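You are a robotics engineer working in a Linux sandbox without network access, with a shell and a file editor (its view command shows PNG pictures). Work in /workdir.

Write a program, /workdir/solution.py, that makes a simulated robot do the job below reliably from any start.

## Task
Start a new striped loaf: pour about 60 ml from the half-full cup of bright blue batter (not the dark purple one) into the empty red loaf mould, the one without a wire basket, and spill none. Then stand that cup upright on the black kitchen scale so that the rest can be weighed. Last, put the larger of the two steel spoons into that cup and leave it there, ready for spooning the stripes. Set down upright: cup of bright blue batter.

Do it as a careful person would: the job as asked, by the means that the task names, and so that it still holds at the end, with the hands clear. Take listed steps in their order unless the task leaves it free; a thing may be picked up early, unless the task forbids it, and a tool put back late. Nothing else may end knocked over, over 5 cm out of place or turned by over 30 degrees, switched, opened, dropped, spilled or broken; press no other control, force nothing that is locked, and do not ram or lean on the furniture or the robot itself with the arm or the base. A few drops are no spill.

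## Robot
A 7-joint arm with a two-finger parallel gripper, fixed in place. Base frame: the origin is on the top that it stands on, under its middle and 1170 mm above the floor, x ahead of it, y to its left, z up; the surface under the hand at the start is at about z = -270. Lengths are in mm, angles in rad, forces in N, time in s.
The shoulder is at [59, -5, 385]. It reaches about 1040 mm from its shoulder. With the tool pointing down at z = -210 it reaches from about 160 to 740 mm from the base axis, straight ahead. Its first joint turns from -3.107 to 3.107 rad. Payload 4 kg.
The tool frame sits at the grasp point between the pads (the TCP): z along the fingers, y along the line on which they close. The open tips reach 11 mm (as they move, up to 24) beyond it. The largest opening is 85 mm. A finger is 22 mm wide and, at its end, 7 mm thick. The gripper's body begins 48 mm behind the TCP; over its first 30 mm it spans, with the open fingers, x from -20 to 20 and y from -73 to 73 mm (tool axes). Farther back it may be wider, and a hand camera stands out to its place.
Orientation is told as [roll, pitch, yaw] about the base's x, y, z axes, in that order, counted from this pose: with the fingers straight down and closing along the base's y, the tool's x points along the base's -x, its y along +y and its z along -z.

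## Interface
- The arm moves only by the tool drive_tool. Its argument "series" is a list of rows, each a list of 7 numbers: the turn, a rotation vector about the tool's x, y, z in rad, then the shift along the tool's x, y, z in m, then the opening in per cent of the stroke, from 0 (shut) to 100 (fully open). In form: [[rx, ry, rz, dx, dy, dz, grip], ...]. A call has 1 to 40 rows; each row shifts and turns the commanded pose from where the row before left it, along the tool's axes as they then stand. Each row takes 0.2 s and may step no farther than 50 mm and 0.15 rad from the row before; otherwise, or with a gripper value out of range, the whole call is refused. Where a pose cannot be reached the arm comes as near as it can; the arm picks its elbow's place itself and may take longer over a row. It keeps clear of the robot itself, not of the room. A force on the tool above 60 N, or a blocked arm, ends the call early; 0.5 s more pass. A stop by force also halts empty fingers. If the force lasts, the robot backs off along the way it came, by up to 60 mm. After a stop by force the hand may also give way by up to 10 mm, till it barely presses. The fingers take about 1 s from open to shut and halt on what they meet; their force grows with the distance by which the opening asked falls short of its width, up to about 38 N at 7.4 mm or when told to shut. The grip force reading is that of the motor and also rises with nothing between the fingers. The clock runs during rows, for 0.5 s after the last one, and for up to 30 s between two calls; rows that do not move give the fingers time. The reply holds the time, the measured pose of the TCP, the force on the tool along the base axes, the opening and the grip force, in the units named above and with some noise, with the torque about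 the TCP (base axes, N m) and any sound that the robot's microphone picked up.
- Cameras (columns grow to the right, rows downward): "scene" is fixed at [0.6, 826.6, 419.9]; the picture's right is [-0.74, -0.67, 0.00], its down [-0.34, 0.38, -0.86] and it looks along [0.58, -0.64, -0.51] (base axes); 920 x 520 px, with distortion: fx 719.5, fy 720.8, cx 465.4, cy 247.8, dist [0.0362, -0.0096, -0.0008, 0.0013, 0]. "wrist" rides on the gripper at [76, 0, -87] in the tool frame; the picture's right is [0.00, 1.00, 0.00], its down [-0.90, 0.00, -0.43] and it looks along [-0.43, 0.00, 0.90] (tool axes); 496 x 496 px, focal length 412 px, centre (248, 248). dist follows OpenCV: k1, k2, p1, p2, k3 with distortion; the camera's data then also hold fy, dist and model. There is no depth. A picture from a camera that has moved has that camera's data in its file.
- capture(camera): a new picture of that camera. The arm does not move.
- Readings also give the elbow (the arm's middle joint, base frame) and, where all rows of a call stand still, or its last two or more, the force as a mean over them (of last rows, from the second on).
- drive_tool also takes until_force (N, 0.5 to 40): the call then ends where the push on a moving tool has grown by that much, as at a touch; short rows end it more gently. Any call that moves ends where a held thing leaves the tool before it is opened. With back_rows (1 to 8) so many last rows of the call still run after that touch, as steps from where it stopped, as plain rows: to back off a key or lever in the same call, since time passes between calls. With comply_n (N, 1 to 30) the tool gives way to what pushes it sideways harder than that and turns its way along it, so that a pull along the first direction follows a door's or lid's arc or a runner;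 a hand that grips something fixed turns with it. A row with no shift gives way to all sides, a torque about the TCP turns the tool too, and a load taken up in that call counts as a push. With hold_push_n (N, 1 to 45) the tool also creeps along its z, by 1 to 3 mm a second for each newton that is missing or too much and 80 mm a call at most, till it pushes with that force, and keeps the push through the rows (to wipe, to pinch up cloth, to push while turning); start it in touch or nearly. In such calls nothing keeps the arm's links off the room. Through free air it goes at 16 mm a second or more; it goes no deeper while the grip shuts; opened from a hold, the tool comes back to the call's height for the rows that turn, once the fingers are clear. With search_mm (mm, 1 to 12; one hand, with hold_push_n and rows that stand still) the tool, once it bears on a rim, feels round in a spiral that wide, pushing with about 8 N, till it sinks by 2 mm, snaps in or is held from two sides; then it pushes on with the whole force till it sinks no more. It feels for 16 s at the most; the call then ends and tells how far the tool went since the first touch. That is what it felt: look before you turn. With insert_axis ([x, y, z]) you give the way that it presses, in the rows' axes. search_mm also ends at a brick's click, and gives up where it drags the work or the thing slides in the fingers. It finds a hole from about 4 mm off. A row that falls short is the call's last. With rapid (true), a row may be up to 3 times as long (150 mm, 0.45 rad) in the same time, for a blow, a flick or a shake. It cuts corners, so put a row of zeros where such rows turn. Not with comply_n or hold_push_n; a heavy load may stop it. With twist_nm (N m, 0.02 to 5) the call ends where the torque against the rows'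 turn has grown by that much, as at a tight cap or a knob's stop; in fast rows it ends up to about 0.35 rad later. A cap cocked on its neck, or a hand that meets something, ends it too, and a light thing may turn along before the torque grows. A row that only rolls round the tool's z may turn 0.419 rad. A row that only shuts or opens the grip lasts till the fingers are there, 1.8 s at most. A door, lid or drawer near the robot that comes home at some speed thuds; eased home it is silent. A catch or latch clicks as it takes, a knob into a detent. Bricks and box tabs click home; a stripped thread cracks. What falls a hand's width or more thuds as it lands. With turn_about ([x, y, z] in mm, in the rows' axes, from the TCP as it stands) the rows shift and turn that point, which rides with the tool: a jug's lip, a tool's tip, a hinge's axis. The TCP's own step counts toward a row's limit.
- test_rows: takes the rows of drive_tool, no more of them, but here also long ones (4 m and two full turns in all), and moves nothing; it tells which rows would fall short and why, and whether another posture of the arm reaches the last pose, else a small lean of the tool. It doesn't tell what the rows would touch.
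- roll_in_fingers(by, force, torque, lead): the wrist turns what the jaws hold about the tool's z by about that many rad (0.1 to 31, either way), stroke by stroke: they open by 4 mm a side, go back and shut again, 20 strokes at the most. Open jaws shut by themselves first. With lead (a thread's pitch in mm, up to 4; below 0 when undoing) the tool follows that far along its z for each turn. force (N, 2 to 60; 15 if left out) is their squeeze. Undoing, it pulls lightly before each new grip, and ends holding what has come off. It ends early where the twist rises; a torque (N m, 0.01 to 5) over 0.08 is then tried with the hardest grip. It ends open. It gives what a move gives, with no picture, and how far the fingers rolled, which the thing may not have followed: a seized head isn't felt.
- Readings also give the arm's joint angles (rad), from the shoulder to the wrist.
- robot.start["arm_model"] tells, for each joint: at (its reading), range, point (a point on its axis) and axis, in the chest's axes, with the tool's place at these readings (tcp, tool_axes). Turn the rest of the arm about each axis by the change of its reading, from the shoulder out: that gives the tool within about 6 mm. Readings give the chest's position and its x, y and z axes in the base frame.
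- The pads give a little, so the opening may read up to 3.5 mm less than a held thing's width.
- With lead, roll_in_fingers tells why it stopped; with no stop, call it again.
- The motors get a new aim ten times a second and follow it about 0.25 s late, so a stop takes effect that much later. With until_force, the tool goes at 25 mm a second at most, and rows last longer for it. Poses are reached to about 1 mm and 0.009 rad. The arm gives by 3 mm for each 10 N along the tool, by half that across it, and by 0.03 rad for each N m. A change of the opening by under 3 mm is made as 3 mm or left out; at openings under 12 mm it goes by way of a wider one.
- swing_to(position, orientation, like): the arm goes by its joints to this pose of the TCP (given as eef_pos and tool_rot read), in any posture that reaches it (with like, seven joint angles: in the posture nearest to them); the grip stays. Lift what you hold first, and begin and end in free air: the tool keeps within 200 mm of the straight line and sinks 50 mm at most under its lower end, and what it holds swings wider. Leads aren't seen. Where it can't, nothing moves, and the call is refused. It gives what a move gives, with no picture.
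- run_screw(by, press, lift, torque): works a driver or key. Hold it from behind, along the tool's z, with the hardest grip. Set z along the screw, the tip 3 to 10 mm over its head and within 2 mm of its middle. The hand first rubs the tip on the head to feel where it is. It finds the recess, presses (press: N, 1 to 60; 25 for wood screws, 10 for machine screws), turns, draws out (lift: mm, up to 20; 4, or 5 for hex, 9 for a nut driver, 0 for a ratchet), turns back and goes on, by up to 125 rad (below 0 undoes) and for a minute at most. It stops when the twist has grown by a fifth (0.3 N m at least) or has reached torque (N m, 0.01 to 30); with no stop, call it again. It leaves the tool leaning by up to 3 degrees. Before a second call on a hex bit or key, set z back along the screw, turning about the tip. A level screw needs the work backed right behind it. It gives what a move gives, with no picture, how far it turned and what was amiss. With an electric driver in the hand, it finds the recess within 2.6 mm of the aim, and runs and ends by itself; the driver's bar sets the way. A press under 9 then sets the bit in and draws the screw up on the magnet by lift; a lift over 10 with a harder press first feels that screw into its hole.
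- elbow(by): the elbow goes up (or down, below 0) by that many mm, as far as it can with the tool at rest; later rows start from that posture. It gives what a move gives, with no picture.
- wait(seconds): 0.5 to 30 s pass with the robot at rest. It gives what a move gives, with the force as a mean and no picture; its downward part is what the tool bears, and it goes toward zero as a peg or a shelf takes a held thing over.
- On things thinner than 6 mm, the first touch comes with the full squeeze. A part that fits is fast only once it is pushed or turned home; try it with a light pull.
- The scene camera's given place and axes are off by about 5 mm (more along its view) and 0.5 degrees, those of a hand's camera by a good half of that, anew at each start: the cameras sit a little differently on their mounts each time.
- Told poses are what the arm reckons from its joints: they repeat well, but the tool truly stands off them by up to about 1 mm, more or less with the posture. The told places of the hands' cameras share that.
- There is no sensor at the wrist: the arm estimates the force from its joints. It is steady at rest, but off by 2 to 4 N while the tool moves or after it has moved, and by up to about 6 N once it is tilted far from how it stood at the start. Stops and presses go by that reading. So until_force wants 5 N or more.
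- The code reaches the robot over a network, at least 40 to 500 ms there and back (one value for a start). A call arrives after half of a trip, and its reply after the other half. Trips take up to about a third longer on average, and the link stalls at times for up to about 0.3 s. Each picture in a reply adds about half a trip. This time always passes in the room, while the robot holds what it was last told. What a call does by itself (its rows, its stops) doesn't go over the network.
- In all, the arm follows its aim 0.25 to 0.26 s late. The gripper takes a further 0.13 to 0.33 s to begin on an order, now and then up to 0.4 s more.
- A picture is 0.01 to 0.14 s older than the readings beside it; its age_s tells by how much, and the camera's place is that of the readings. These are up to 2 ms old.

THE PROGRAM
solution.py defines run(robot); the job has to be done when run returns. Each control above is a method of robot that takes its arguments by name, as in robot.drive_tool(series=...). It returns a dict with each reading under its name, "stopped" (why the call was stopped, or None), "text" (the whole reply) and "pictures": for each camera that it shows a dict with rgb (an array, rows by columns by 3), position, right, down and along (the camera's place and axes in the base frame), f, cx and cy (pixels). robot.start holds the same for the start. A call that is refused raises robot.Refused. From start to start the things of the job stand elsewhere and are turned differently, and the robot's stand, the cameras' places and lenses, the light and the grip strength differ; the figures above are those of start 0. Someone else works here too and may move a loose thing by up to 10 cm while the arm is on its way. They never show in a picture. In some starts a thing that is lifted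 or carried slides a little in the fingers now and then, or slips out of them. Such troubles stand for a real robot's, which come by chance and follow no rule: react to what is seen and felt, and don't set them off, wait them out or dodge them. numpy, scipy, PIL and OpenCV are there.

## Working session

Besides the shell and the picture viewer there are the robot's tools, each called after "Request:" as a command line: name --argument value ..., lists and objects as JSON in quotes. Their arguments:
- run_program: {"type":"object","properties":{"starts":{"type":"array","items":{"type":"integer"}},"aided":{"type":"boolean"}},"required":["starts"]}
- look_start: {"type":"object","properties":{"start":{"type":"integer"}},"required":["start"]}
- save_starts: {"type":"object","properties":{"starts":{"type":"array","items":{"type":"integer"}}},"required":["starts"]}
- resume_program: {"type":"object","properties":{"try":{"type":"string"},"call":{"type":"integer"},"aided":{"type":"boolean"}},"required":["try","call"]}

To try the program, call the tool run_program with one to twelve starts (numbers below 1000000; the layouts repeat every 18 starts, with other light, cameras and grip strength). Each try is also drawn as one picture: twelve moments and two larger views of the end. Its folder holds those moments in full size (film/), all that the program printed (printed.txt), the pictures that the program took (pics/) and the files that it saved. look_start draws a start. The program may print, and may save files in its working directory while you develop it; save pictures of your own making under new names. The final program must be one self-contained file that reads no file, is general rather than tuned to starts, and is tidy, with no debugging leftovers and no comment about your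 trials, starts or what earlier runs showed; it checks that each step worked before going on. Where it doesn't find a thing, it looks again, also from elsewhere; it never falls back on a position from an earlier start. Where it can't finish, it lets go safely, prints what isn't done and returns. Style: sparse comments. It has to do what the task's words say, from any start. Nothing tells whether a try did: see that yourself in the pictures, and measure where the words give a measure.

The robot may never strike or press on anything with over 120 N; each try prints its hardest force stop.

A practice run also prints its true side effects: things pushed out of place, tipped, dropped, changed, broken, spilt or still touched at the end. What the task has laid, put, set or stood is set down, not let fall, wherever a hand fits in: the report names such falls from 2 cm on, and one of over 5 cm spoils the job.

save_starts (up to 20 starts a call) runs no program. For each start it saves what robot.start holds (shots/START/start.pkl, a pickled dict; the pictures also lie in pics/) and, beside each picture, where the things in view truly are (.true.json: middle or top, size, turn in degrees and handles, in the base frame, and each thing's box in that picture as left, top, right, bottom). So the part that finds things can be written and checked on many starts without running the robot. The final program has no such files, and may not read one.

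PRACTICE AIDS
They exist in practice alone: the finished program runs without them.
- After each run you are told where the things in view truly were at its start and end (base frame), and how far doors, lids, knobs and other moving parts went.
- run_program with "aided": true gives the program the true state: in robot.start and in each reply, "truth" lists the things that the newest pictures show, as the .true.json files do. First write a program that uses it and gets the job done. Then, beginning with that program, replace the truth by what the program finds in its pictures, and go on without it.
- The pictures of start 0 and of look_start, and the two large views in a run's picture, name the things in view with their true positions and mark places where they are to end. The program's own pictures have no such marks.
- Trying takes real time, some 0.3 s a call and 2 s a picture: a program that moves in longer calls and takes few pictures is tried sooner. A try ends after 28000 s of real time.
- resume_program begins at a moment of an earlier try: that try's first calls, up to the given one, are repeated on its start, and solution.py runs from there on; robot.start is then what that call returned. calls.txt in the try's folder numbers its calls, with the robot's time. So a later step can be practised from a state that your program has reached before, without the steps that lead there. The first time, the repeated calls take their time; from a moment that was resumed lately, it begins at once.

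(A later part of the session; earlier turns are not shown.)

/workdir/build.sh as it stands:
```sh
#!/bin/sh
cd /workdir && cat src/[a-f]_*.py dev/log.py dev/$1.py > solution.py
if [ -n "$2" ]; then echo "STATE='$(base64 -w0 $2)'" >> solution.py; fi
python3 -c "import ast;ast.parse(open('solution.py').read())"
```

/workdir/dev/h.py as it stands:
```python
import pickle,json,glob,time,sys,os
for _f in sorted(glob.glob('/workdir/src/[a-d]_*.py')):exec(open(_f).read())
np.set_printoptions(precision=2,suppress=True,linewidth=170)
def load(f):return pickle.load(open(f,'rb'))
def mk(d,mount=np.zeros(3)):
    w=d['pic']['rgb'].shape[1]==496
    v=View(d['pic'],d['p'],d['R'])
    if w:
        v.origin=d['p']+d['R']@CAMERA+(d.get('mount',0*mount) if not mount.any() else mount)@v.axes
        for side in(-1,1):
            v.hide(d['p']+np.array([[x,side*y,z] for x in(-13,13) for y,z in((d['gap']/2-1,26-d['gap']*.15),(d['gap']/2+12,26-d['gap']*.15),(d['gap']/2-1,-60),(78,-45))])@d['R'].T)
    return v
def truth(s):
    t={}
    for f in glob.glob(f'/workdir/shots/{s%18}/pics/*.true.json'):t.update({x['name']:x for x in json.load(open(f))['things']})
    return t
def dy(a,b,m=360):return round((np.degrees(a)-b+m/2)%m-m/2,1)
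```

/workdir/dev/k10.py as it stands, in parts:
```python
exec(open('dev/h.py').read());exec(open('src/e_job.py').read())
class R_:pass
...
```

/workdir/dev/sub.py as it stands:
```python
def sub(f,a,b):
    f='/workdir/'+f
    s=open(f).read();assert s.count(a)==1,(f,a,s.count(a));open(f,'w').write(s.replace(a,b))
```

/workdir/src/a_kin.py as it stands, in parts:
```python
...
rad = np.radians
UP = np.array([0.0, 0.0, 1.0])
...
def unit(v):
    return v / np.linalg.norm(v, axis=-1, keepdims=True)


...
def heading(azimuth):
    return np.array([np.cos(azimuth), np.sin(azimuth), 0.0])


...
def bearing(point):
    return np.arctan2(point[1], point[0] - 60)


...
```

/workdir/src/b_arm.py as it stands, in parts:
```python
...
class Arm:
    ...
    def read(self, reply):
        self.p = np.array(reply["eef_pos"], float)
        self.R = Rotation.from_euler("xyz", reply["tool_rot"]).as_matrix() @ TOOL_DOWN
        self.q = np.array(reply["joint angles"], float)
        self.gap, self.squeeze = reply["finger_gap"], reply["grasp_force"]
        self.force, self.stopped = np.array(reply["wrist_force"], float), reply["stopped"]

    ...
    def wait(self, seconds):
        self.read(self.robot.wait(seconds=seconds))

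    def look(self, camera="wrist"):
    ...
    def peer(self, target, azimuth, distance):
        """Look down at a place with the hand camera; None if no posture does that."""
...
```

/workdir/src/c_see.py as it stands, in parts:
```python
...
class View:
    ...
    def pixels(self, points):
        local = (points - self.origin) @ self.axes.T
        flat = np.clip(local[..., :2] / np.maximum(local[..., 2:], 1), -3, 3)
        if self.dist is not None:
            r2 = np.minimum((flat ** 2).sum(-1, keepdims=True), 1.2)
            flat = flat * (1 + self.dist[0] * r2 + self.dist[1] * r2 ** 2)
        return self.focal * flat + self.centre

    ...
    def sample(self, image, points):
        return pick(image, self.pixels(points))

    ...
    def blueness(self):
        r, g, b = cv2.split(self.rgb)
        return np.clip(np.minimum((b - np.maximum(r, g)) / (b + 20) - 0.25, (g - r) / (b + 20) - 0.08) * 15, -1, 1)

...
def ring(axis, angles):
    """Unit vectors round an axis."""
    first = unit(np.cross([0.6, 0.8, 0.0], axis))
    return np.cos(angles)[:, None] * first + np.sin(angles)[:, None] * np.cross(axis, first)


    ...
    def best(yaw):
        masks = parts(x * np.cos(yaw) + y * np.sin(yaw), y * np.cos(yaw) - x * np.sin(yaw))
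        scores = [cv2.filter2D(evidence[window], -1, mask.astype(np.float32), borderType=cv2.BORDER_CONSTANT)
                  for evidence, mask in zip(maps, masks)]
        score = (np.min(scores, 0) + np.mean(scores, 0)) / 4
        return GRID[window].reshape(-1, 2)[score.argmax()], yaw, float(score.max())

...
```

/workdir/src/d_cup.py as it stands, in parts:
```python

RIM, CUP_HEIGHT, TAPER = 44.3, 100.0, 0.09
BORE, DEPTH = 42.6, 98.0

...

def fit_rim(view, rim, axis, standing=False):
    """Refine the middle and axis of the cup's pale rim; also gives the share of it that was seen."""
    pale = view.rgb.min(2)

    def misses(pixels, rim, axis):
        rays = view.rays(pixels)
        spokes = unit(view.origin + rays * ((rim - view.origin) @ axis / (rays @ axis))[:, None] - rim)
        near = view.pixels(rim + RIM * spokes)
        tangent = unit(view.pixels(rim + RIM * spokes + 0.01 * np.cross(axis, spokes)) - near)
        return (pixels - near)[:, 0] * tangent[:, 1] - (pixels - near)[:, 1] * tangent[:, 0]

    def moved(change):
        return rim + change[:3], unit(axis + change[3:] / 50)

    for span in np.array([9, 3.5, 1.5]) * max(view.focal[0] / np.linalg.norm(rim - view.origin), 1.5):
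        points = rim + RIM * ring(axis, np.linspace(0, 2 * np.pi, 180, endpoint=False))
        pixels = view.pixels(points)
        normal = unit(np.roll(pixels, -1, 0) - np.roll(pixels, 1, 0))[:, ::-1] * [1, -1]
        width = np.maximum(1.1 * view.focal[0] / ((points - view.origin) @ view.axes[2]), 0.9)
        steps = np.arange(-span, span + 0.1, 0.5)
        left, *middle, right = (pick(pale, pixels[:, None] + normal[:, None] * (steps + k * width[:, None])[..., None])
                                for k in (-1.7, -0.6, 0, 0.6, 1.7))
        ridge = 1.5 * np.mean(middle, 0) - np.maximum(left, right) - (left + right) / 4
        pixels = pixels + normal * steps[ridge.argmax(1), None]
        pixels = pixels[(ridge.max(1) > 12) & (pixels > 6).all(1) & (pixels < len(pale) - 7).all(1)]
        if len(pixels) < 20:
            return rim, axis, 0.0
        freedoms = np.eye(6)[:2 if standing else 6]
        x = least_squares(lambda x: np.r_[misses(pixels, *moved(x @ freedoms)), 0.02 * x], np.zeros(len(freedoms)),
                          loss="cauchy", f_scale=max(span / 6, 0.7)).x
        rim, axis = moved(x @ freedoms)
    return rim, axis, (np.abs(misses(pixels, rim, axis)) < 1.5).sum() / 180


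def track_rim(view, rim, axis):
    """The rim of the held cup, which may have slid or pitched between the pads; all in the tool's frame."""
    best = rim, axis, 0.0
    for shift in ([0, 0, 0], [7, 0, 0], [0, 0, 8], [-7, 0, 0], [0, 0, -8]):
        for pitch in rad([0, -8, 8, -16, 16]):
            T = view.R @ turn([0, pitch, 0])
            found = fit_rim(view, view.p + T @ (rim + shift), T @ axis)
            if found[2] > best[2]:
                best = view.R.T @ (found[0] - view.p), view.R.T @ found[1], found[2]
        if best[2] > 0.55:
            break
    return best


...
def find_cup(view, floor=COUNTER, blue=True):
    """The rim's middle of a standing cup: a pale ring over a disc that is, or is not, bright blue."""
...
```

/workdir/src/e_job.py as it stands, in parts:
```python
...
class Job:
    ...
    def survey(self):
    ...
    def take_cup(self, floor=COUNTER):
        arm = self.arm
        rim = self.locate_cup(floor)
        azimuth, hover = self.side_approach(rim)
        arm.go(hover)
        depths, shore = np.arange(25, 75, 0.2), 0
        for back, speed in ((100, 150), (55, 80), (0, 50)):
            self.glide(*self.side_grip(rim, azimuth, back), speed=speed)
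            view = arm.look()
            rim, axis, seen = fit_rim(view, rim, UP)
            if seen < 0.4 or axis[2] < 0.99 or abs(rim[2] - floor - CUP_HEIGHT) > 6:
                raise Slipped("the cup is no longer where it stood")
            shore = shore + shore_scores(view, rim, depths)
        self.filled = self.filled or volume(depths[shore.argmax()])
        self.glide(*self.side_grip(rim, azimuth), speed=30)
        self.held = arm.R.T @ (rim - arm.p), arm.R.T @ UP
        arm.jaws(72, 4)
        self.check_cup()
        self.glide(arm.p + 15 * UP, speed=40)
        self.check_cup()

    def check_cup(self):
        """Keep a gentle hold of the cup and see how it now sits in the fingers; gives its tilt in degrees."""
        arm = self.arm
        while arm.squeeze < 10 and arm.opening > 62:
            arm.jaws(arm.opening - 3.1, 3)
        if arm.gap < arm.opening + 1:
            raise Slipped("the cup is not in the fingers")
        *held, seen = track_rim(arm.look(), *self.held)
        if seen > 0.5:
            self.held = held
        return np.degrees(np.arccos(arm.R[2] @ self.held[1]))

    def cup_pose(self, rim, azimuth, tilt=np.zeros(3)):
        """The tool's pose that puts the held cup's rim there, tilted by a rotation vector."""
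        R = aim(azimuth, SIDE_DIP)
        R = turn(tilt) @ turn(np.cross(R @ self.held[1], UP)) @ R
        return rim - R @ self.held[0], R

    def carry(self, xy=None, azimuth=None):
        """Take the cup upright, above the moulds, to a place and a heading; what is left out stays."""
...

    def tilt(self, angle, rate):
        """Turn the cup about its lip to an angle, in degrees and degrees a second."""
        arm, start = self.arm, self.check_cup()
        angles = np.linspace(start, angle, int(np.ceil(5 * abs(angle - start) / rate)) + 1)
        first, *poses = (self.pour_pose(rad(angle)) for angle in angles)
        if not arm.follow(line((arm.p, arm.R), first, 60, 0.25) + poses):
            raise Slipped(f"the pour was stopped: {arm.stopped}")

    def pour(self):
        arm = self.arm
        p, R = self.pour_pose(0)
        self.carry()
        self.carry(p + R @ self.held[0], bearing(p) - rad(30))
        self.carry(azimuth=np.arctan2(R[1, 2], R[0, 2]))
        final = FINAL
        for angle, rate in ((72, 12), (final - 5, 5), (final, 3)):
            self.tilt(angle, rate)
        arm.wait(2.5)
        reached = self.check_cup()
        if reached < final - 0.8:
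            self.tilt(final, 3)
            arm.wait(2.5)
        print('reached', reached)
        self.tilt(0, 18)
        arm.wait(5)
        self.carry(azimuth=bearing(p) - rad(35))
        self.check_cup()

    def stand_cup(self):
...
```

View /tmp/m.png

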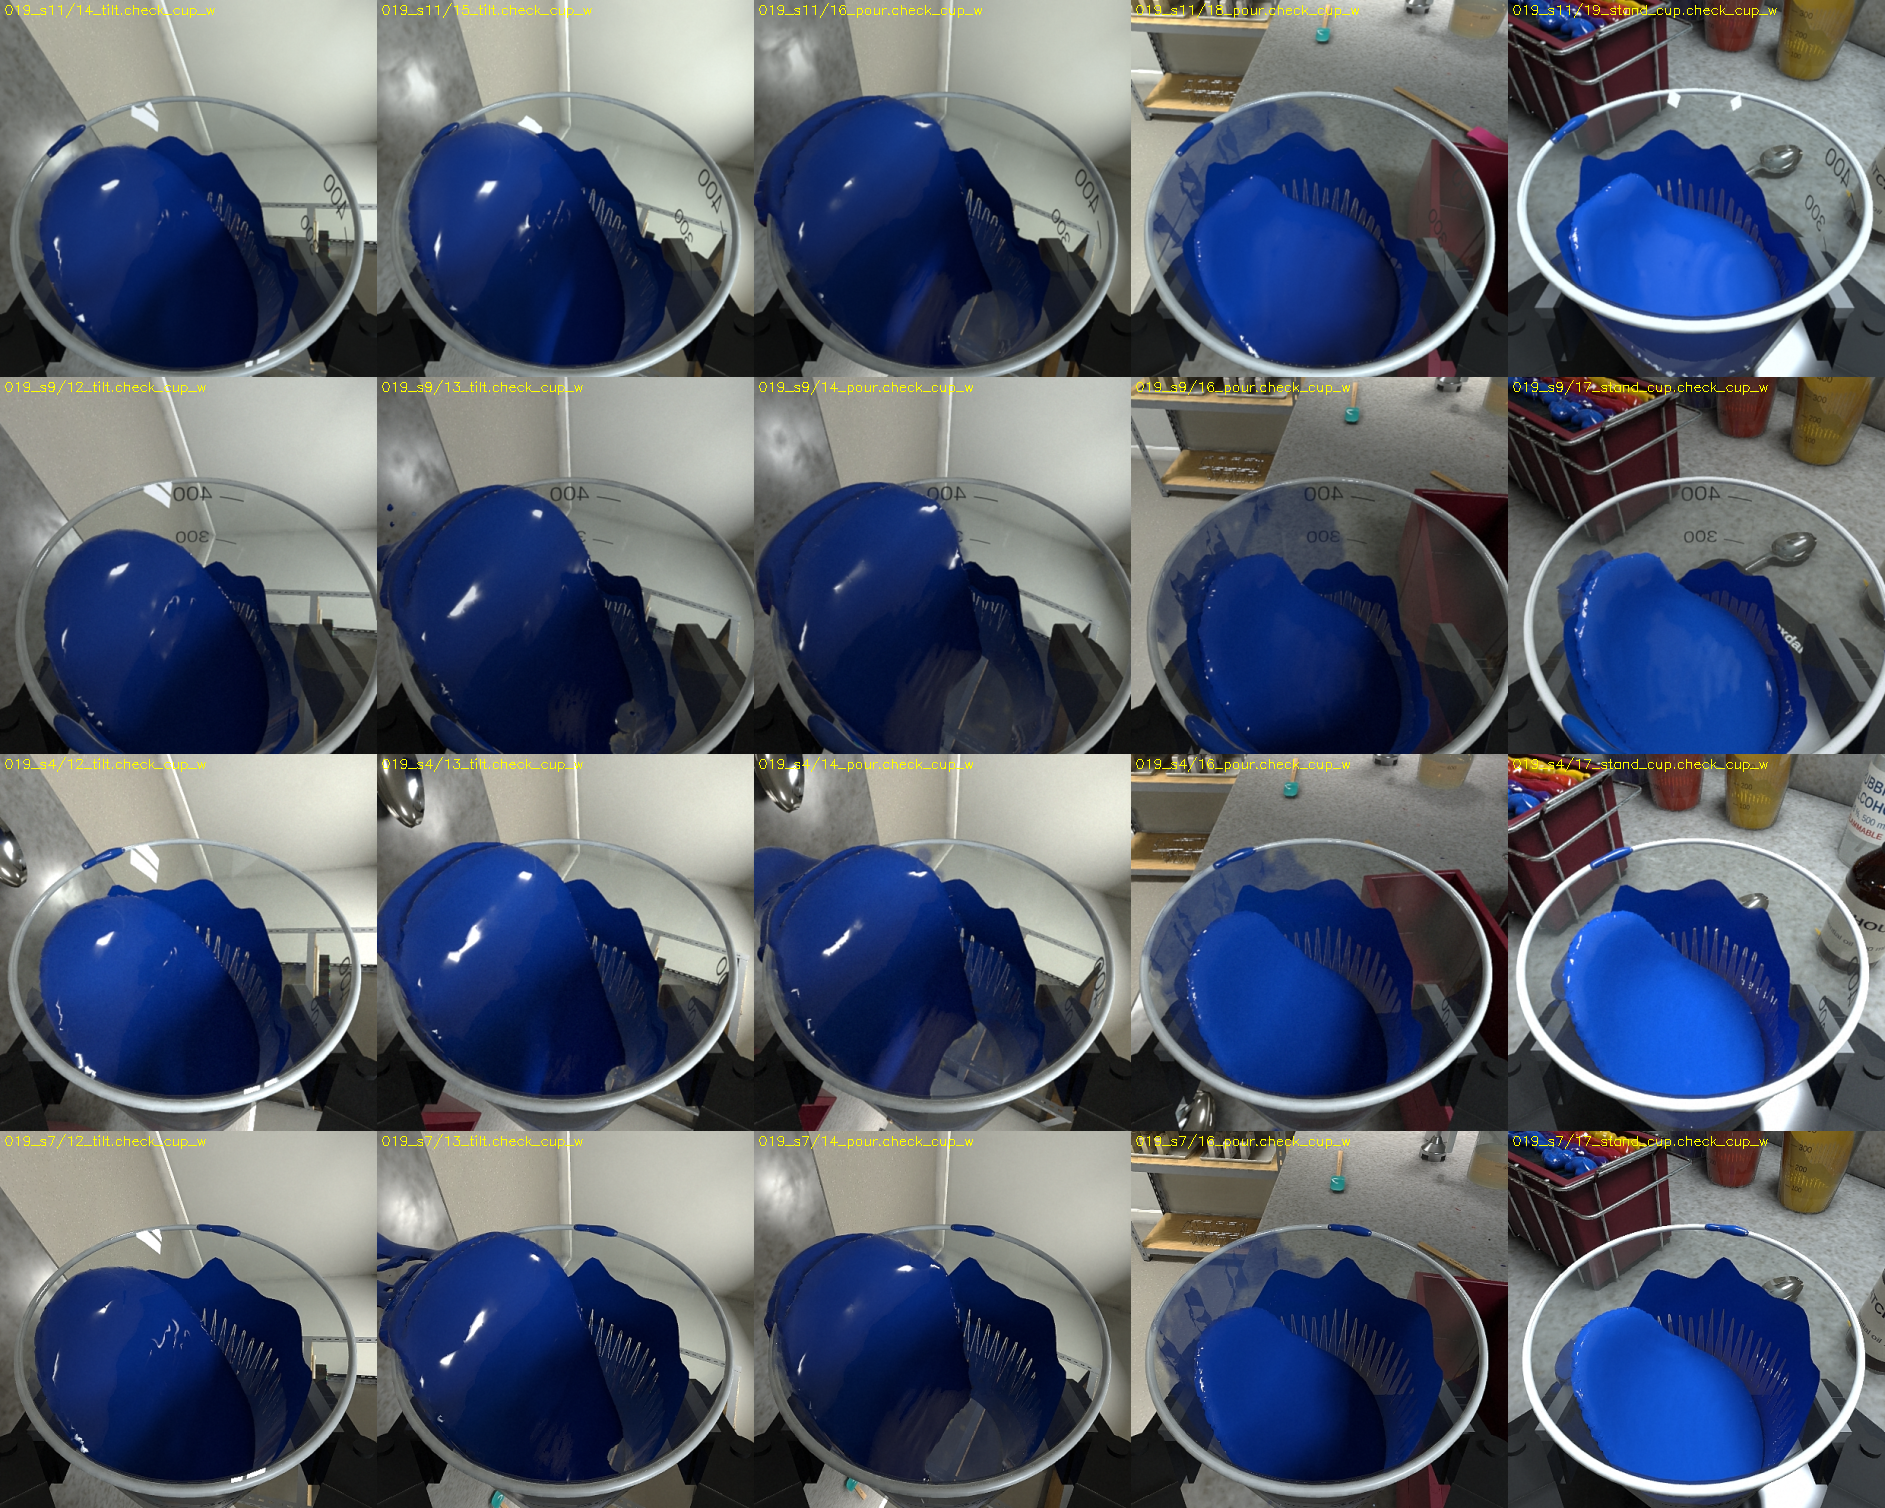

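```bash
cd /workdir && python3 - <<'E'
exec(open('dev/sub.py').read())
sub('src/d_cup.py','''        ridge = 1.5 * np.mean(middle, 0) - np.maximum(left, right) - (left + right) / 4
''','''        sides = np.mean(middle, 0) - [left, right]
        ridge = (sides * np.sign(sides.sum(0))).min(0) + np.abs(sides.sum(0)) / 4
''')
sub('src/d_cup.py','ridge.max(1) > 12','ridge.max(1) > THR')
E
cat > dev/t2.py <<'E'
exec(open('/workdir/dev/h.py').read())
THR=float(sys.argv[1])
for run in sys.argv[2:]:
    held=(np.array([41.,0,-10]),np.array([.92,0,-.39]));out=[]
    for f in sorted(glob.glob(f'runs/{run}/*check_cup_w.pkl')):
        v=mk(load(f));r,a,s=track_rim(v,*held)
        if s>.5:held=r,a
        out.append(f"{r[0]:.1f},{r[2]:.1f},{np.degrees(np.arcsin(-a[2])):.1f},{np.degrees(a[1]):.1f}|{s:.2f}")
    print(run[4:],' '.join(out))
E
python3 dev/t2.py 9 019_start{11,6,2,9,14,1,4,7}
```

```text
start11 40.6,-9.6,23.5,0.2|0.78 40.7,-9.5,23.7,0.0|0.81 40.3,-9.3,23.3,0.1|0.71 40.4,-9.5,23.6,0.4|0.69 40.5,-8.9,26.2,2.7|0.55 47.0,-1.5,15.7,3.6|0.41 47.1,-1.0,15.2,3.9|0.39 41.2,-9.3,25.4,1.6|0.69 47.1,-5.9,17.9,-0.2|0.93
start6 40.9,-9.8,23.1,-0.8|0.95 40.8,-9.6,23.2,-0.8|0.96 43.7,-1.8,19.4,-2.5|0.63 43.7,0.1,18.4,-0.4|0.64 43.5,0.1,17.9,-2.1|0.54 44.7,-1.2,17.6,0.1|0.44 43.5,0.4,18.6,-1.1|0.47 45.7,1.7,15.7,-1.3|0.81 45.8,1.7,15.6,-1.7|0.93
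start2 41.3,-10.2,23.5,-0.1|0.84 41.3,-10.1,23.5,-0.1|0.83 44.6,-0.4,12.8,-0.7|0.54 45.5,1.2,11.6,0.4|0.73 45.7,1.0,11.6,0.7|0.60 45.7,1.1,11.6,0.5|0.57 45.7,1.1,11.6,0.4|0.57 46.0,1.1,11.8,-0.1|0.69 45.9,1.0,11.3,0.0|0.80
start9 40.8,-10.1,23.5,-0.0|0.67 40.8,-10.1,23.5,-0.1|0.67 40.2,-5.9,22.5,-0.2|0.47 40.0,-9.9,24.3,0.6|0.49 47.9,1.6,10.2,-0.6|0.38 46.0,-8.7,17.0,3.7|0.42 46.1,-8.8,16.9,3.8|0.44 41.6,-11.9,23.5,-0.2|0.47 40.6,-10.2,24.2,-0.3|0.69
start14 41.4,-7.1,21.8,-1.1|0.72 40.7,-9.3,23.4,-0.3|0.68 39.9,-8.9,22.8,-0.9|0.52 39.9,-9.1,23.9,0.7|0.56 39.6,-7.4,23.9,-1.7|0.43 41.2,-9.4,22.9,2.3|0.48 41.1,-9.4,23.0,2.1|0.41 40.3,-9.2,24.1,0.5|0.63 40.9,-9.2,23.9,-0.3|0.74
start1 41.5,-10.5,23.4,-0.1|0.65 41.5,-10.4,23.3,-0.0|0.66 40.5,-8.4,21.9,2.7|0.41 40.2,-10.1,24.5,0.6|0.48 40.1,-10.1,25.6,1.6|0.38 42.6,-10.9,22.2,3.4|0.39 45.7,3.6,14.1,3.0|0.44 41.2,-10.4,24.0,0.7|0.56 41.4,-10.3,24.3,-0.1|0.62
start4 42.2,-9.1,23.2,0.2|0.92 42.1,-9.2,23.3,0.3|0.93 42.6,-9.4,23.5,0.0|0.64 41.4,-9.2,23.6,0.6|0.69 42.4,-9.6,22.9,2.0|0.53 42.2,-9.4,24.1,2.7|0.53 41.4,-9.0,23.9,1.0|0.53 42.1,-9.2,23.3,0.4|0.77 42.1,-9.1,23.7,-0.2|0.92
start7 41.9,-9.8,23.0,-0.2|0.79 41.9,-9.7,23.1,-0.4|0.83 42.0,-9.5,22.7,-0.2|0.59 39.3,-8.2,25.5,-0.7|0.58 42.0,-9.9,23.9,3.3|0.53 49.4,3.9,8.8,-0.0|0.47 43.2,-11.6,22.2,2.2|0.48 42.0,-10.0,23.4,0.9|0.67 41.9,-9.8,23.3,-0.4|0.88
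```

```bash
cd /workdir && cat > dev/t3.py <<'E'
exec(open('/workdir/dev/h.py').read())
THR=12
ims=[]
for f in ['019_start6/10*','019_start11/19*','019_start11/14*','019_start9/11*','019_start7/14*','019_start1/13*']:
    d=load(glob.glob('runs/'+f+'.pkl')[0]);v=mk(d)
    held=(np.array([41.,0,-10]),np.array([.92,0,-.39]))
    r,a,s=track_rim(v,*held) if f[-3:] in('10*','19*') else (*held,0)
    rim,axis=v.p+v.R@r,v.R@a
    sp=ring(axis,np.linspace(0,2*np.pi,360));P=rim+RIM*sp
    ac=unit(np.cross(P-v.origin,np.cross(axis,sp)))
    st=np.arange(-5,5.01,.1)
    im=np.stack([v.sample(v.rgb[...,k],P[:,None]+ac[:,None]*st[:,None]) for k in(2,1,0)],-1).transpose(1,0,2)
    im=cv2.resize(im.astype(np.uint8),None,fx=4,fy=1.5);im[[60,90],::8]=(0,0,255)
    ims.append(im)
cv2.imwrite('/tmp/m.png',np.vstack(ims))
E
python3 dev/t3.py
```

```text
(no output)
```

View /tmp/m.png

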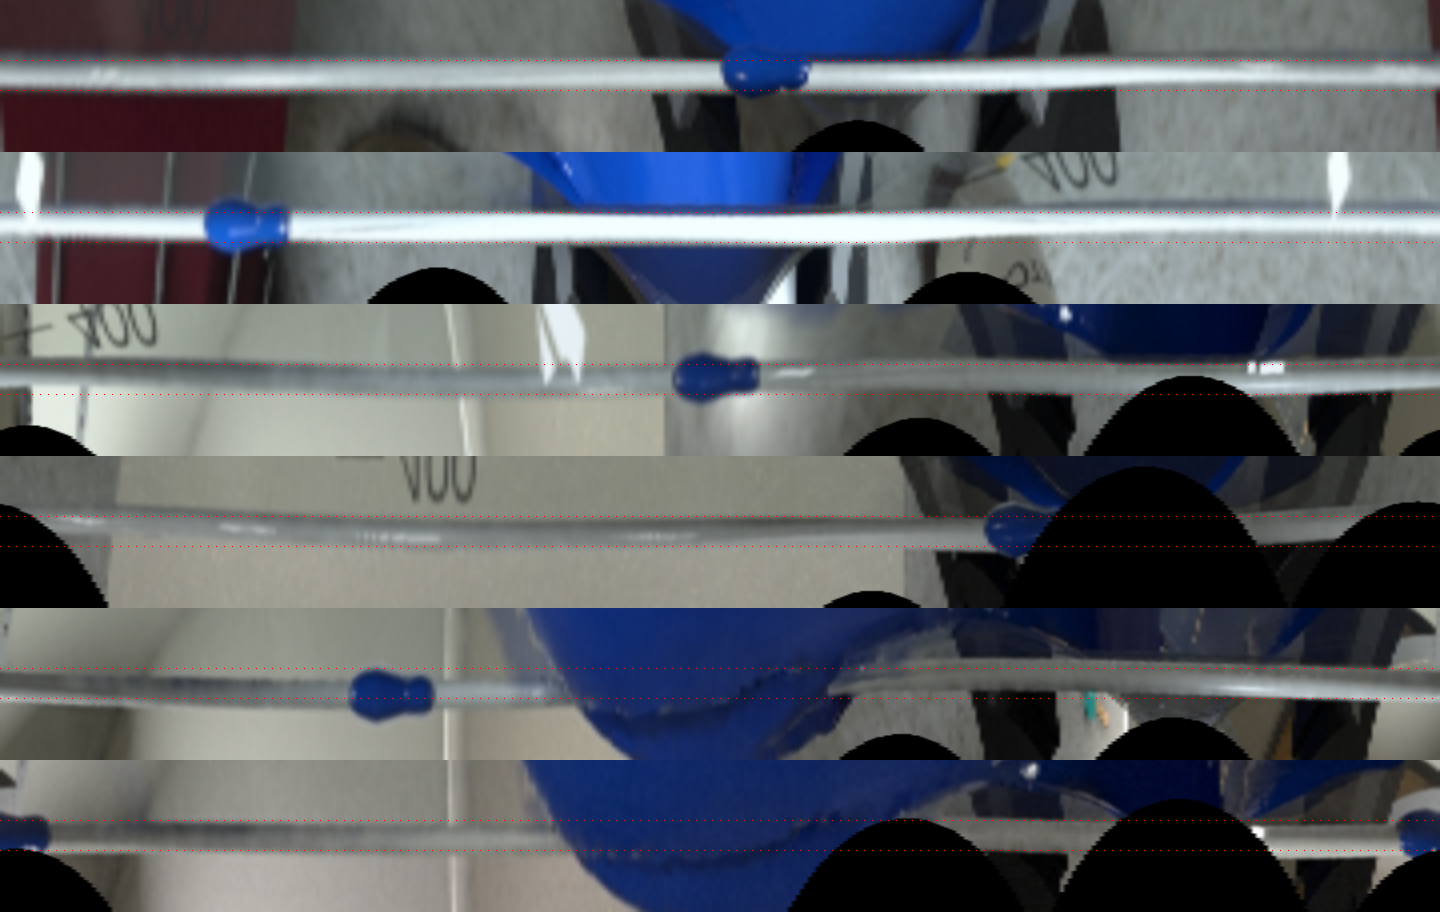

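```bash
cd /workdir && python3 - <<'E'
s=open('src/d_cup.py').read()
a=s.index('def fit_rim');b=s.index('def track_rim')
s=s[:a]+'''def fit_rim(view, rim, axis, standing=False):
    """Refine the middle and axis of the cup's rim by the two edges of its bead; also gives the share seen."""
    shade = np.log(view.rgb[..., 0] + 25)
    freedoms = np.eye(6)[:2 if standing else 6]

    def misses(rays, rim, axis):
        spokes = unit(view.origin + rays * ((rim - view.origin) @ axis / (rays @ axis))[:, None] - rim)
        return ((rim + RIM * spokes - view.origin) * unit(np.cross(rays, np.cross(axis, spokes)))).sum(1)

    def moved(change):
        return rim + change[:3], unit(axis + change[3:] / 50)

    for span in (7, 3, 1.2):
        spokes = ring(axis, np.linspace(0, 2 * np.pi, 180, endpoint=False))
        across = unit(np.cross(rim + RIM * spokes - view.origin, np.cross(axis, spokes)))
        strips = (rim + RIM * spokes)[:, None] + across[:, None] * np.arange(-span - 1.5, span + 1.55, 0.1)[:, None]
        profile = cv2.blur(view.sample(shade, strips), (1, 3))
        steps = profile[:, 8:] - profile[:, :-8]
        first, second = steps[:, :-22], steps[:, 22:]
        bead = np.sqrt(np.abs(first * second)) * np.where(first * second < 0, 1, 0.5)
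        points = strips[np.arange(180), bead.argmax(1) + 15]
        inside = (np.abs(view.pixels(points) - view.centre) < view.centre - 8).all(1)
        rays = (points - view.origin)[inside & (bead.max(1) > THR)]
        if len(rays) < 20:
            return rim, axis, 0.0
        x = least_squares(lambda x: np.r_[misses(rays, *moved(x @ freedoms)), 0.01 * x], np.zeros(len(freedoms)),
                          loss="cauchy", f_scale=span / 6).x
        rim, axis = moved(x @ freedoms)
    return rim, axis, (np.abs(misses(rays, rim, axis)) < 0.3).sum() / max(inside.sum(), 120)


'''+s[b:]
open('src/d_cup.py','w').write(s)
E
time python3 dev/t2.py .04 019_start{11,6,2,9,14,1,4,7} 016_start13
```

```text
start11 40.4,-9.6,23.7,0.2|0.93 40.4,-9.5,24.1,0.1|0.92 40.1,-9.2,23.9,0.0|0.90 40.4,-9.2,24.0,0.1|0.96 40.6,-8.7,25.5,1.5|0.78 48.6,-7.1,14.0,-0.6|0.55 45.3,-13.8,20.8,2.0|0.57 40.9,-9.1,25.7,1.1|0.92 46.9,-5.8,17.8,0.1|0.83
start6 40.7,-9.6,23.4,-0.8|0.97 40.7,-9.3,23.2,-0.7|0.99 43.5,-1.7,18.9,-0.8|0.79 43.9,-0.3,17.8,-0.9|0.81 44.3,-0.6,17.6,0.0|0.53 43.8,0.1,18.0,-0.4|0.60 43.8,0.1,18.1,-0.5|0.57 45.5,1.8,15.7,-1.5|0.88 45.6,1.8,15.7,-1.6|0.94
start2 41.0,-9.9,23.9,-0.1|0.92 41.0,-9.9,24.0,-0.1|0.90 44.2,-2.4,15.9,-0.3|0.74 45.4,1.0,11.5,0.2|0.86 45.4,0.9,11.5,0.3|0.71 46.5,-0.0,10.7,0.7|0.57 52.2,-21.7,7.6,-4.0|0.56 45.6,1.3,11.3,0.5|0.78 45.7,1.3,11.5,0.0|0.87
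start9 40.7,-10.0,23.8,0.2|0.96 40.6,-9.9,23.7,0.1|0.95 40.0,-9.9,24.6,0.1|0.92 40.2,-9.8,24.2,0.5|0.85 40.0,-9.8,24.4,0.3|0.62 40.8,-9.7,23.4,0.7|0.60 42.5,-10.2,21.4,2.0|0.51 40.2,-10.1,24.8,0.3|0.91 40.4,-10.1,24.3,-0.1|0.95
start14 40.2,-9.1,24.2,0.1|0.89 40.3,-9.1,23.9,0.2|0.85 40.1,-8.9,23.6,0.1|0.91 40.0,-8.9,23.8,0.2|0.88 40.3,-9.1,23.3,0.5|0.66 41.3,-11.2,23.0,4.0|0.56 46.1,1.1,12.7,0.3|0.54 40.1,-9.1,24.1,0.3|0.89 40.7,-9.1,23.9,-0.1|0.93
start1 41.2,-10.3,23.7,0.1|0.85 41.1,-10.2,23.9,0.2|0.85 40.6,-10.0,24.2,-0.1|0.85 40.5,-10.1,24.0,0.5|0.87 43.0,-7.4,19.9,-0.2|0.57 43.2,-11.0,20.9,2.6|0.56 42.7,-10.8,21.6,2.3|0.59 41.0,-10.3,24.4,0.3|0.81 41.4,-10.4,23.4,0.6|0.81
start4 42.0,-9.0,23.4,0.3|0.92 42.0,-9.0,23.5,0.3|0.93 41.7,-8.8,23.2,-0.2|0.84 41.6,-8.8,23.3,0.1|0.86 42.6,-9.5,22.6,1.4|0.67 42.7,-9.6,22.8,1.8|0.61 41.8,-9.0,23.4,0.6|0.64 41.8,-8.9,23.4,0.1|0.87 42.0,-9.0,23.4,-0.2|0.85
start7 41.5,-9.7,23.1,0.5|0.92 41.5,-9.5,23.2,0.4|0.98 41.7,-9.2,23.3,0.2|0.96 41.3,-9.4,23.2,0.1|0.94 43.5,-11.2,21.2,1.4|0.53 43.3,-11.4,21.5,1.4|0.57 43.3,-11.3,21.4,1.2|0.57 41.6,-9.5,23.4,0.6|0.86 41.6,-9.7,23.1,0.4|0.89
start13 40.2,-8.4,24.2,0.0|0.96 40.1,-8.4,24.4,-0.1|0.83 41.4,-9.2,24.6,0.4|0.82 45.3,-1.1,12.5,-0.5|0.81 45.4,-1.2,12.4,-0.1|0.78 45.3,-0.9,12.5,-0.2|0.87 49.7,1.0,10.8,-0.9|0.84
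real	0m18.198s
user	0m18.307s
sys	0m0.084s
```

```bash
cd /workdir && python3 - <<'E'
exec(open('dev/sub.py').read())
sub('src/d_cup.py','''    shade = np.log(view.rgb[..., 0] + 25)
''','''    shade, batter = np.log(view.rgb[..., 0] + 25), view.blueness()
''')
sub('src/d_cup.py','''view.centre - 8).all(1)
''','''view.centre - 8).all(1) & (view.sample(batter, points) < 0)
''')
sub('src/d_cup.py','bead.max(1) > THR','bead.max(1) > 0.04')
sub('src/d_cup.py','max(inside.sum(), 120)','max(inside.sum(), 100)')
sub('src/d_cup.py','if best[2] > 0.55:','if best[2] > 0.78:')
sub('dev/t2.py','if s>.5','if s>.72')
E
time python3 dev/t2.py .04 019_start{11,6,2,9,14,1,4,7} 016_start13 | cut -c1-260; cat > dev/t4.py <<'E'
exec(open('/workdir/dev/h.py').read())
for run in sorted(glob.glob('runs/019*'))+['runs/016_start13','runs/017_start0']:
    s=int(run.split('start')[1]);c=np.array(truth(s)['cup of blue batter']['centre'],float)
    out=[]
    for f in sorted(glob.glob(run+'/*locate_cup_w.pkl'))[:1]:
        v=mk(load(f));rim,sc=find_cup(v);out.append(f"find {(rim-c)[:2].round(1)} {sc:.2f} {fit_rim(v,rim,UP,True)[2]:.2f} wrong {fit_rim(v,rim+[30,20,0],UP,True)[2]:.2f}")
    for f in sorted(glob.glob(run+'/*_take_cup_w.pkl'))[:3]:
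        v=mk(load(f));rim,a,sn=fit_rim(v,rim,UP);out.append(f"{(rim-c-[0,0,50]).round(1)} {np.degrees(np.arccos(a[2])):.1f} {sn:.2f}")
    v=mk(load(sorted(glob.glob(run+'/*_survey_w.pkl'))[-1]));rim,sc=find_cup(v,blue=False);out.append(f"spare {rim[:2].round()} {sc:.2f}")
    print(s,*out)
E
python3 dev/t4.py | sed 's/  */ /g'
```

```text
start11 40.5,-9.6,23.7,0.2|0.93 40.5,-9.5,24.0,0.1|0.96 40.2,-9.2,23.8,0.0|0.91 40.4,-9.3,23.9,0.2|0.96 40.5,-8.7,25.7,1.4|0.80 40.9,-8.9,25.2,1.6|0.72 40.8,-8.9,25.3,1.5|0.70 41.0,-9.0,25.6,1.3|0.91 46.9,-5.8,17.8,0.1|0.88
start6 40.7,-9.6,23.4,-0.8|1.00 40.6,-9.4,23.4,-0.7|1.00 43.5,-1.8,18.9,-0.8|0.80 43.9,-0.3,17.9,-0.9|0.84 43.8,-0.3,17.8,-0.9|0.75 41.7,2.7,19.5,-2.2|0.83 41.7,2.8,19.7,-2.0|0.80 45.5,1.8,15.7,-1.5|0.87 45.7,1.8,15.7,-1.6|0.98
start2 41.0,-10.0,23.9,-0.1|0.98 41.0,-9.9,23.9,-0.0|0.97 44.3,-2.6,15.6,-0.3|0.79 45.5,0.9,11.4,0.2|0.88 45.3,1.1,11.6,0.2|0.89 45.4,1.0,11.5,-0.0|0.87 45.4,1.1,11.5,-0.1|0.88 45.6,1.3,11.3,0.4|0.80 45.8,1.1,11.3,0.0|0.92
start9 40.6,-10.0,23.8,0.2|0.99 40.6,-9.9,23.8,0.2|0.99 40.0,-9.9,24.6,0.1|0.93 40.2,-9.8,24.3,0.4|0.89 40.4,-8.2,23.3,-1.6|0.66 41.7,-11.4,22.6,-0.6|0.62 41.5,-11.4,22.7,-0.9|0.62 40.2,-10.0,24.8,0.3|0.94 40.4,-10.1,24.3,-0.1|0.95
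start14 40.3,-9.1,24.1,0.1|0.92 40.3,-9.1,23.8,0.2|0.87 40.1,-9.0,23.6,-0.0|0.90 40.1,-8.9,23.6,0.0|0.88 40.3,-9.2,23.3,0.4|0.79 39.6,-8.8,24.3,-0.4|0.70 40.2,-9.1,23.6,0.2|0.76 40.1,-9.2,24.0,0.3|0.88 40.7,-9.2,23.9,-0.1|0.94
start1 41.4,-10.3,23.4,0.0|0.86 41.3,-10.3,23.6,0.2|0.87 40.6,-10.1,24.1,-0.0|0.86 40.5,-10.2,24.0,0.6|0.90 40.6,-10.1,24.0,0.4|0.74 41.1,-10.3,23.2,0.7|0.76 41.0,-10.2,23.4,0.5|0.81 41.0,-10.3,24.4,0.2|0.83 41.4,-10.4,23.4,0.5|0.81
start4 42.0,-9.0,23.5,0.3|0.94 41.9,-9.0,23.5,0.3|0.95 41.7,-8.8,23.1,-0.3|0.84 41.6,-8.8,23.2,0.1|0.86 41.9,-9.0,23.3,0.8|0.79 41.4,-8.8,23.7,0.1|0.76 41.4,-8.8,23.7,0.2|0.76 41.8,-8.9,23.4,0.2|0.89 42.0,-9.0,23.5,-0.1|0.90
start7 41.5,-9.6,23.1,0.6|0.95 41.5,-9.5,23.2,0.4|0.96 41.7,-9.2,23.2,0.3|0.97 41.3,-9.4,23.1,0.1|0.93 41.2,-9.1,23.5,0.1|0.82 41.4,-9.5,23.3,0.4|0.78 41.5,-9.6,23.3,0.5|0.80 41.6,-9.5,23.5,0.6|0.84 41.6,-9.7,23.1,0.4|0.94
start13 40.2,-8.4,24.2,0.0|0.99 40.1,-8.4,24.4,-0.2|0.88 41.4,-9.2,24.8,0.3|0.89 45.3,-1.1,12.4,-0.6|0.85 45.4,-1.2,12.4,-0.1|0.81 45.3,-0.9,12.6,-0.3|0.91 49.7,0.9,10.8,-0.9|0.87
1 find [-0.1 1.5] 0.70 0.99 wrong 0.04 [ 0. 0.7 -0.6] 0.1 0.99 [ 0.2 0.5 -0.3] 0.2 0.99 [-0.2 0.5 0.3] 0.5 0.87 spare [124. 331.] 0.45
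11 find [-0. 2.] 0.43 0.70 wrong 0.07 [ 0. 0.6 -1.3] 0.3 0.99 [ 0.2 0.8 -0.9] 0.4 0.98 [ 0.1 0.7 -0.6] 0.6 0.83 spare [124. 282.] 0.39
14 find [-0.9 0.4] 0.57 0.70 wrong 0.07 [ 0.3 -0.5 -1.4] 0.2 1.00 [ 0.4 -0.2 -1.7] 0.3 1.00 [ 0.4 -0.7 -1. ] 0.3 0.88 spare [174. 280.] 0.34
2 find [ 1. -0.6] 0.62 0.99 wrong 0.06 [-0.1 -0.4 -0.2] 0.4 1.00 [-0.2 -0.5 -0.1] 0.4 0.99 [-0.5 -0.1 -0.3] 0.1 0.89 spare [177. 280.] 0.35
4 find [ 2.1 -2.2] 0.67 0.89 wrong 0.00 [-0. -1.2 -0.2] 0.5 0.99 [ 0.1 -0.8 -0.1] 0.6 1.00 [-0.2 -0.7 -0.4] 0.5 0.86 spare [177. 280.] 0.51
6 find [ 0.1 -1.2] 0.72 0.93 wrong 0.07 [-0.2 -0.6 -1.3] 0.7 0.98 [ 0.3 -0.3 -1.3] 0.8 0.99 [-0.4 -0.3 -1.2] 0.9 1.00 spare [175. 278.] 0.31
7 find [-1.4 0.5] 0.43 0.61 wrong 0.08 [-0.2 -0.5 -0.9] 0.3 0.99 [-0.1 -0.5 -0.7] 0.3 0.95 [ 0. -0.2 -0.5] 0.8 0.90 spare [124. 280.] 0.35
9 find [ 0.1 -0.7] 0.70 0.93 wrong 0.00 [ 0. -0.1 -1.1] 0.4 0.99 [-0. 0. -1.1] 0.3 0.99 [ 0.1 0.4 -0.8] 0.3 0.97 spare [175. 329.] 0.46
13 find [ 1. -0.6] 0.63 0.95 wrong 0.00 [ 0.5 -0.5 -0.6] 0.3 0.99 [ 0.5 -0.4 -0.7] 0.2 1.00 [ 0.4 -0.4 -0.9] 0.0 0.98 spare [176. 279.] 0.50
0 find [-0.4 -1.5] 0.62 0.93 wrong 0.08 [ 0.2 -0.5 -1.2] 0.1 0.99 [ 0.4 -0.5 -0.9] 0.2 1.00 [ 0.1 0. -0.9] 0.2 0.92 spare [174. 279.] 0.29
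real	0m22.859s
user	0m22.999s
sys	0m0.054s
```

```bash
cd /workdir && python3 - <<'E'
exec(open('dev/sub.py').read())
sub('src/d_cup.py','44.3, 100.0, 0.09','44.3, 99.0, 0.09')
sub('src/d_cup.py','BORE, DEPTH = 42.6, 98.0','BORE, DEPTH = 42.6, 97.5')
sub('src/e_job.py','if seen > 0.5:\n            self.held','if seen > 0.7:\n            self.held')
sub('src/e_job.py','if seen < 0.4 or axis','if seen < 0.65 or axis')
sub('src/e_job.py','''    def tilt(self, angle, rate):
        """Turn the cup about its lip to an angle, in degrees and degrees a second."""
        arm, start = self.arm, self.check_cup()
''','''    def tilt(self, angle, rate):
        """Turn the cup about its lip to an angle, in degrees and degrees a second."""
        arm = self.arm
        start = np.degrees(np.arccos(arm.R[2] @ self.held[1]))
''')
sub('src/e_job.py','''; gives its tilt in degrees."""''','''."""''')
sub('src/e_job.py','''        return np.degrees(np.arccos(arm.R[2] @ self.held[1]))

    def cup_pose''','''
    def cup_pose''')
s=open('src/e_job.py').read()
a=s.index('        final = FINAL');b=s.index('        self.carry(azimuth=bearing(p) - rad(35))')
s=s[:a]+'''        self.check_cup()
        self.tilt(50, 15)
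        self.check_cup()
        self.tilt(FINAL, RATE)
        arm.wait(HOLD)
        arm.look()
        self.tilt(0, 18)
        arm.wait(5)
'''+s[b:]
open('src/e_job.py','w').write(s)
E
cat > dev/e13.py <<'E'
FINAL,RATE,HOLD=92,15,6
def run(robot):
    j=Job(robot);arm=j.arm;j.survey();j.take_cup();print('V0',round(j.filled,1))
    j.pour()
    j.stand_cup()
    P=j.scale.middle+[0,-18,50]
    arm.peer(P+[0,90,-40],rad(-15),330)
    arm.peer(P,rad(-125),260)
    n=j.mould.yaw+np.pi*(np.cos(j.mould.yaw)<0)
    arm.peer(j.mould.middle-50*heading(n)-40*UP,n,380)
E
./build.sh e13
```

```text
(no output)
```

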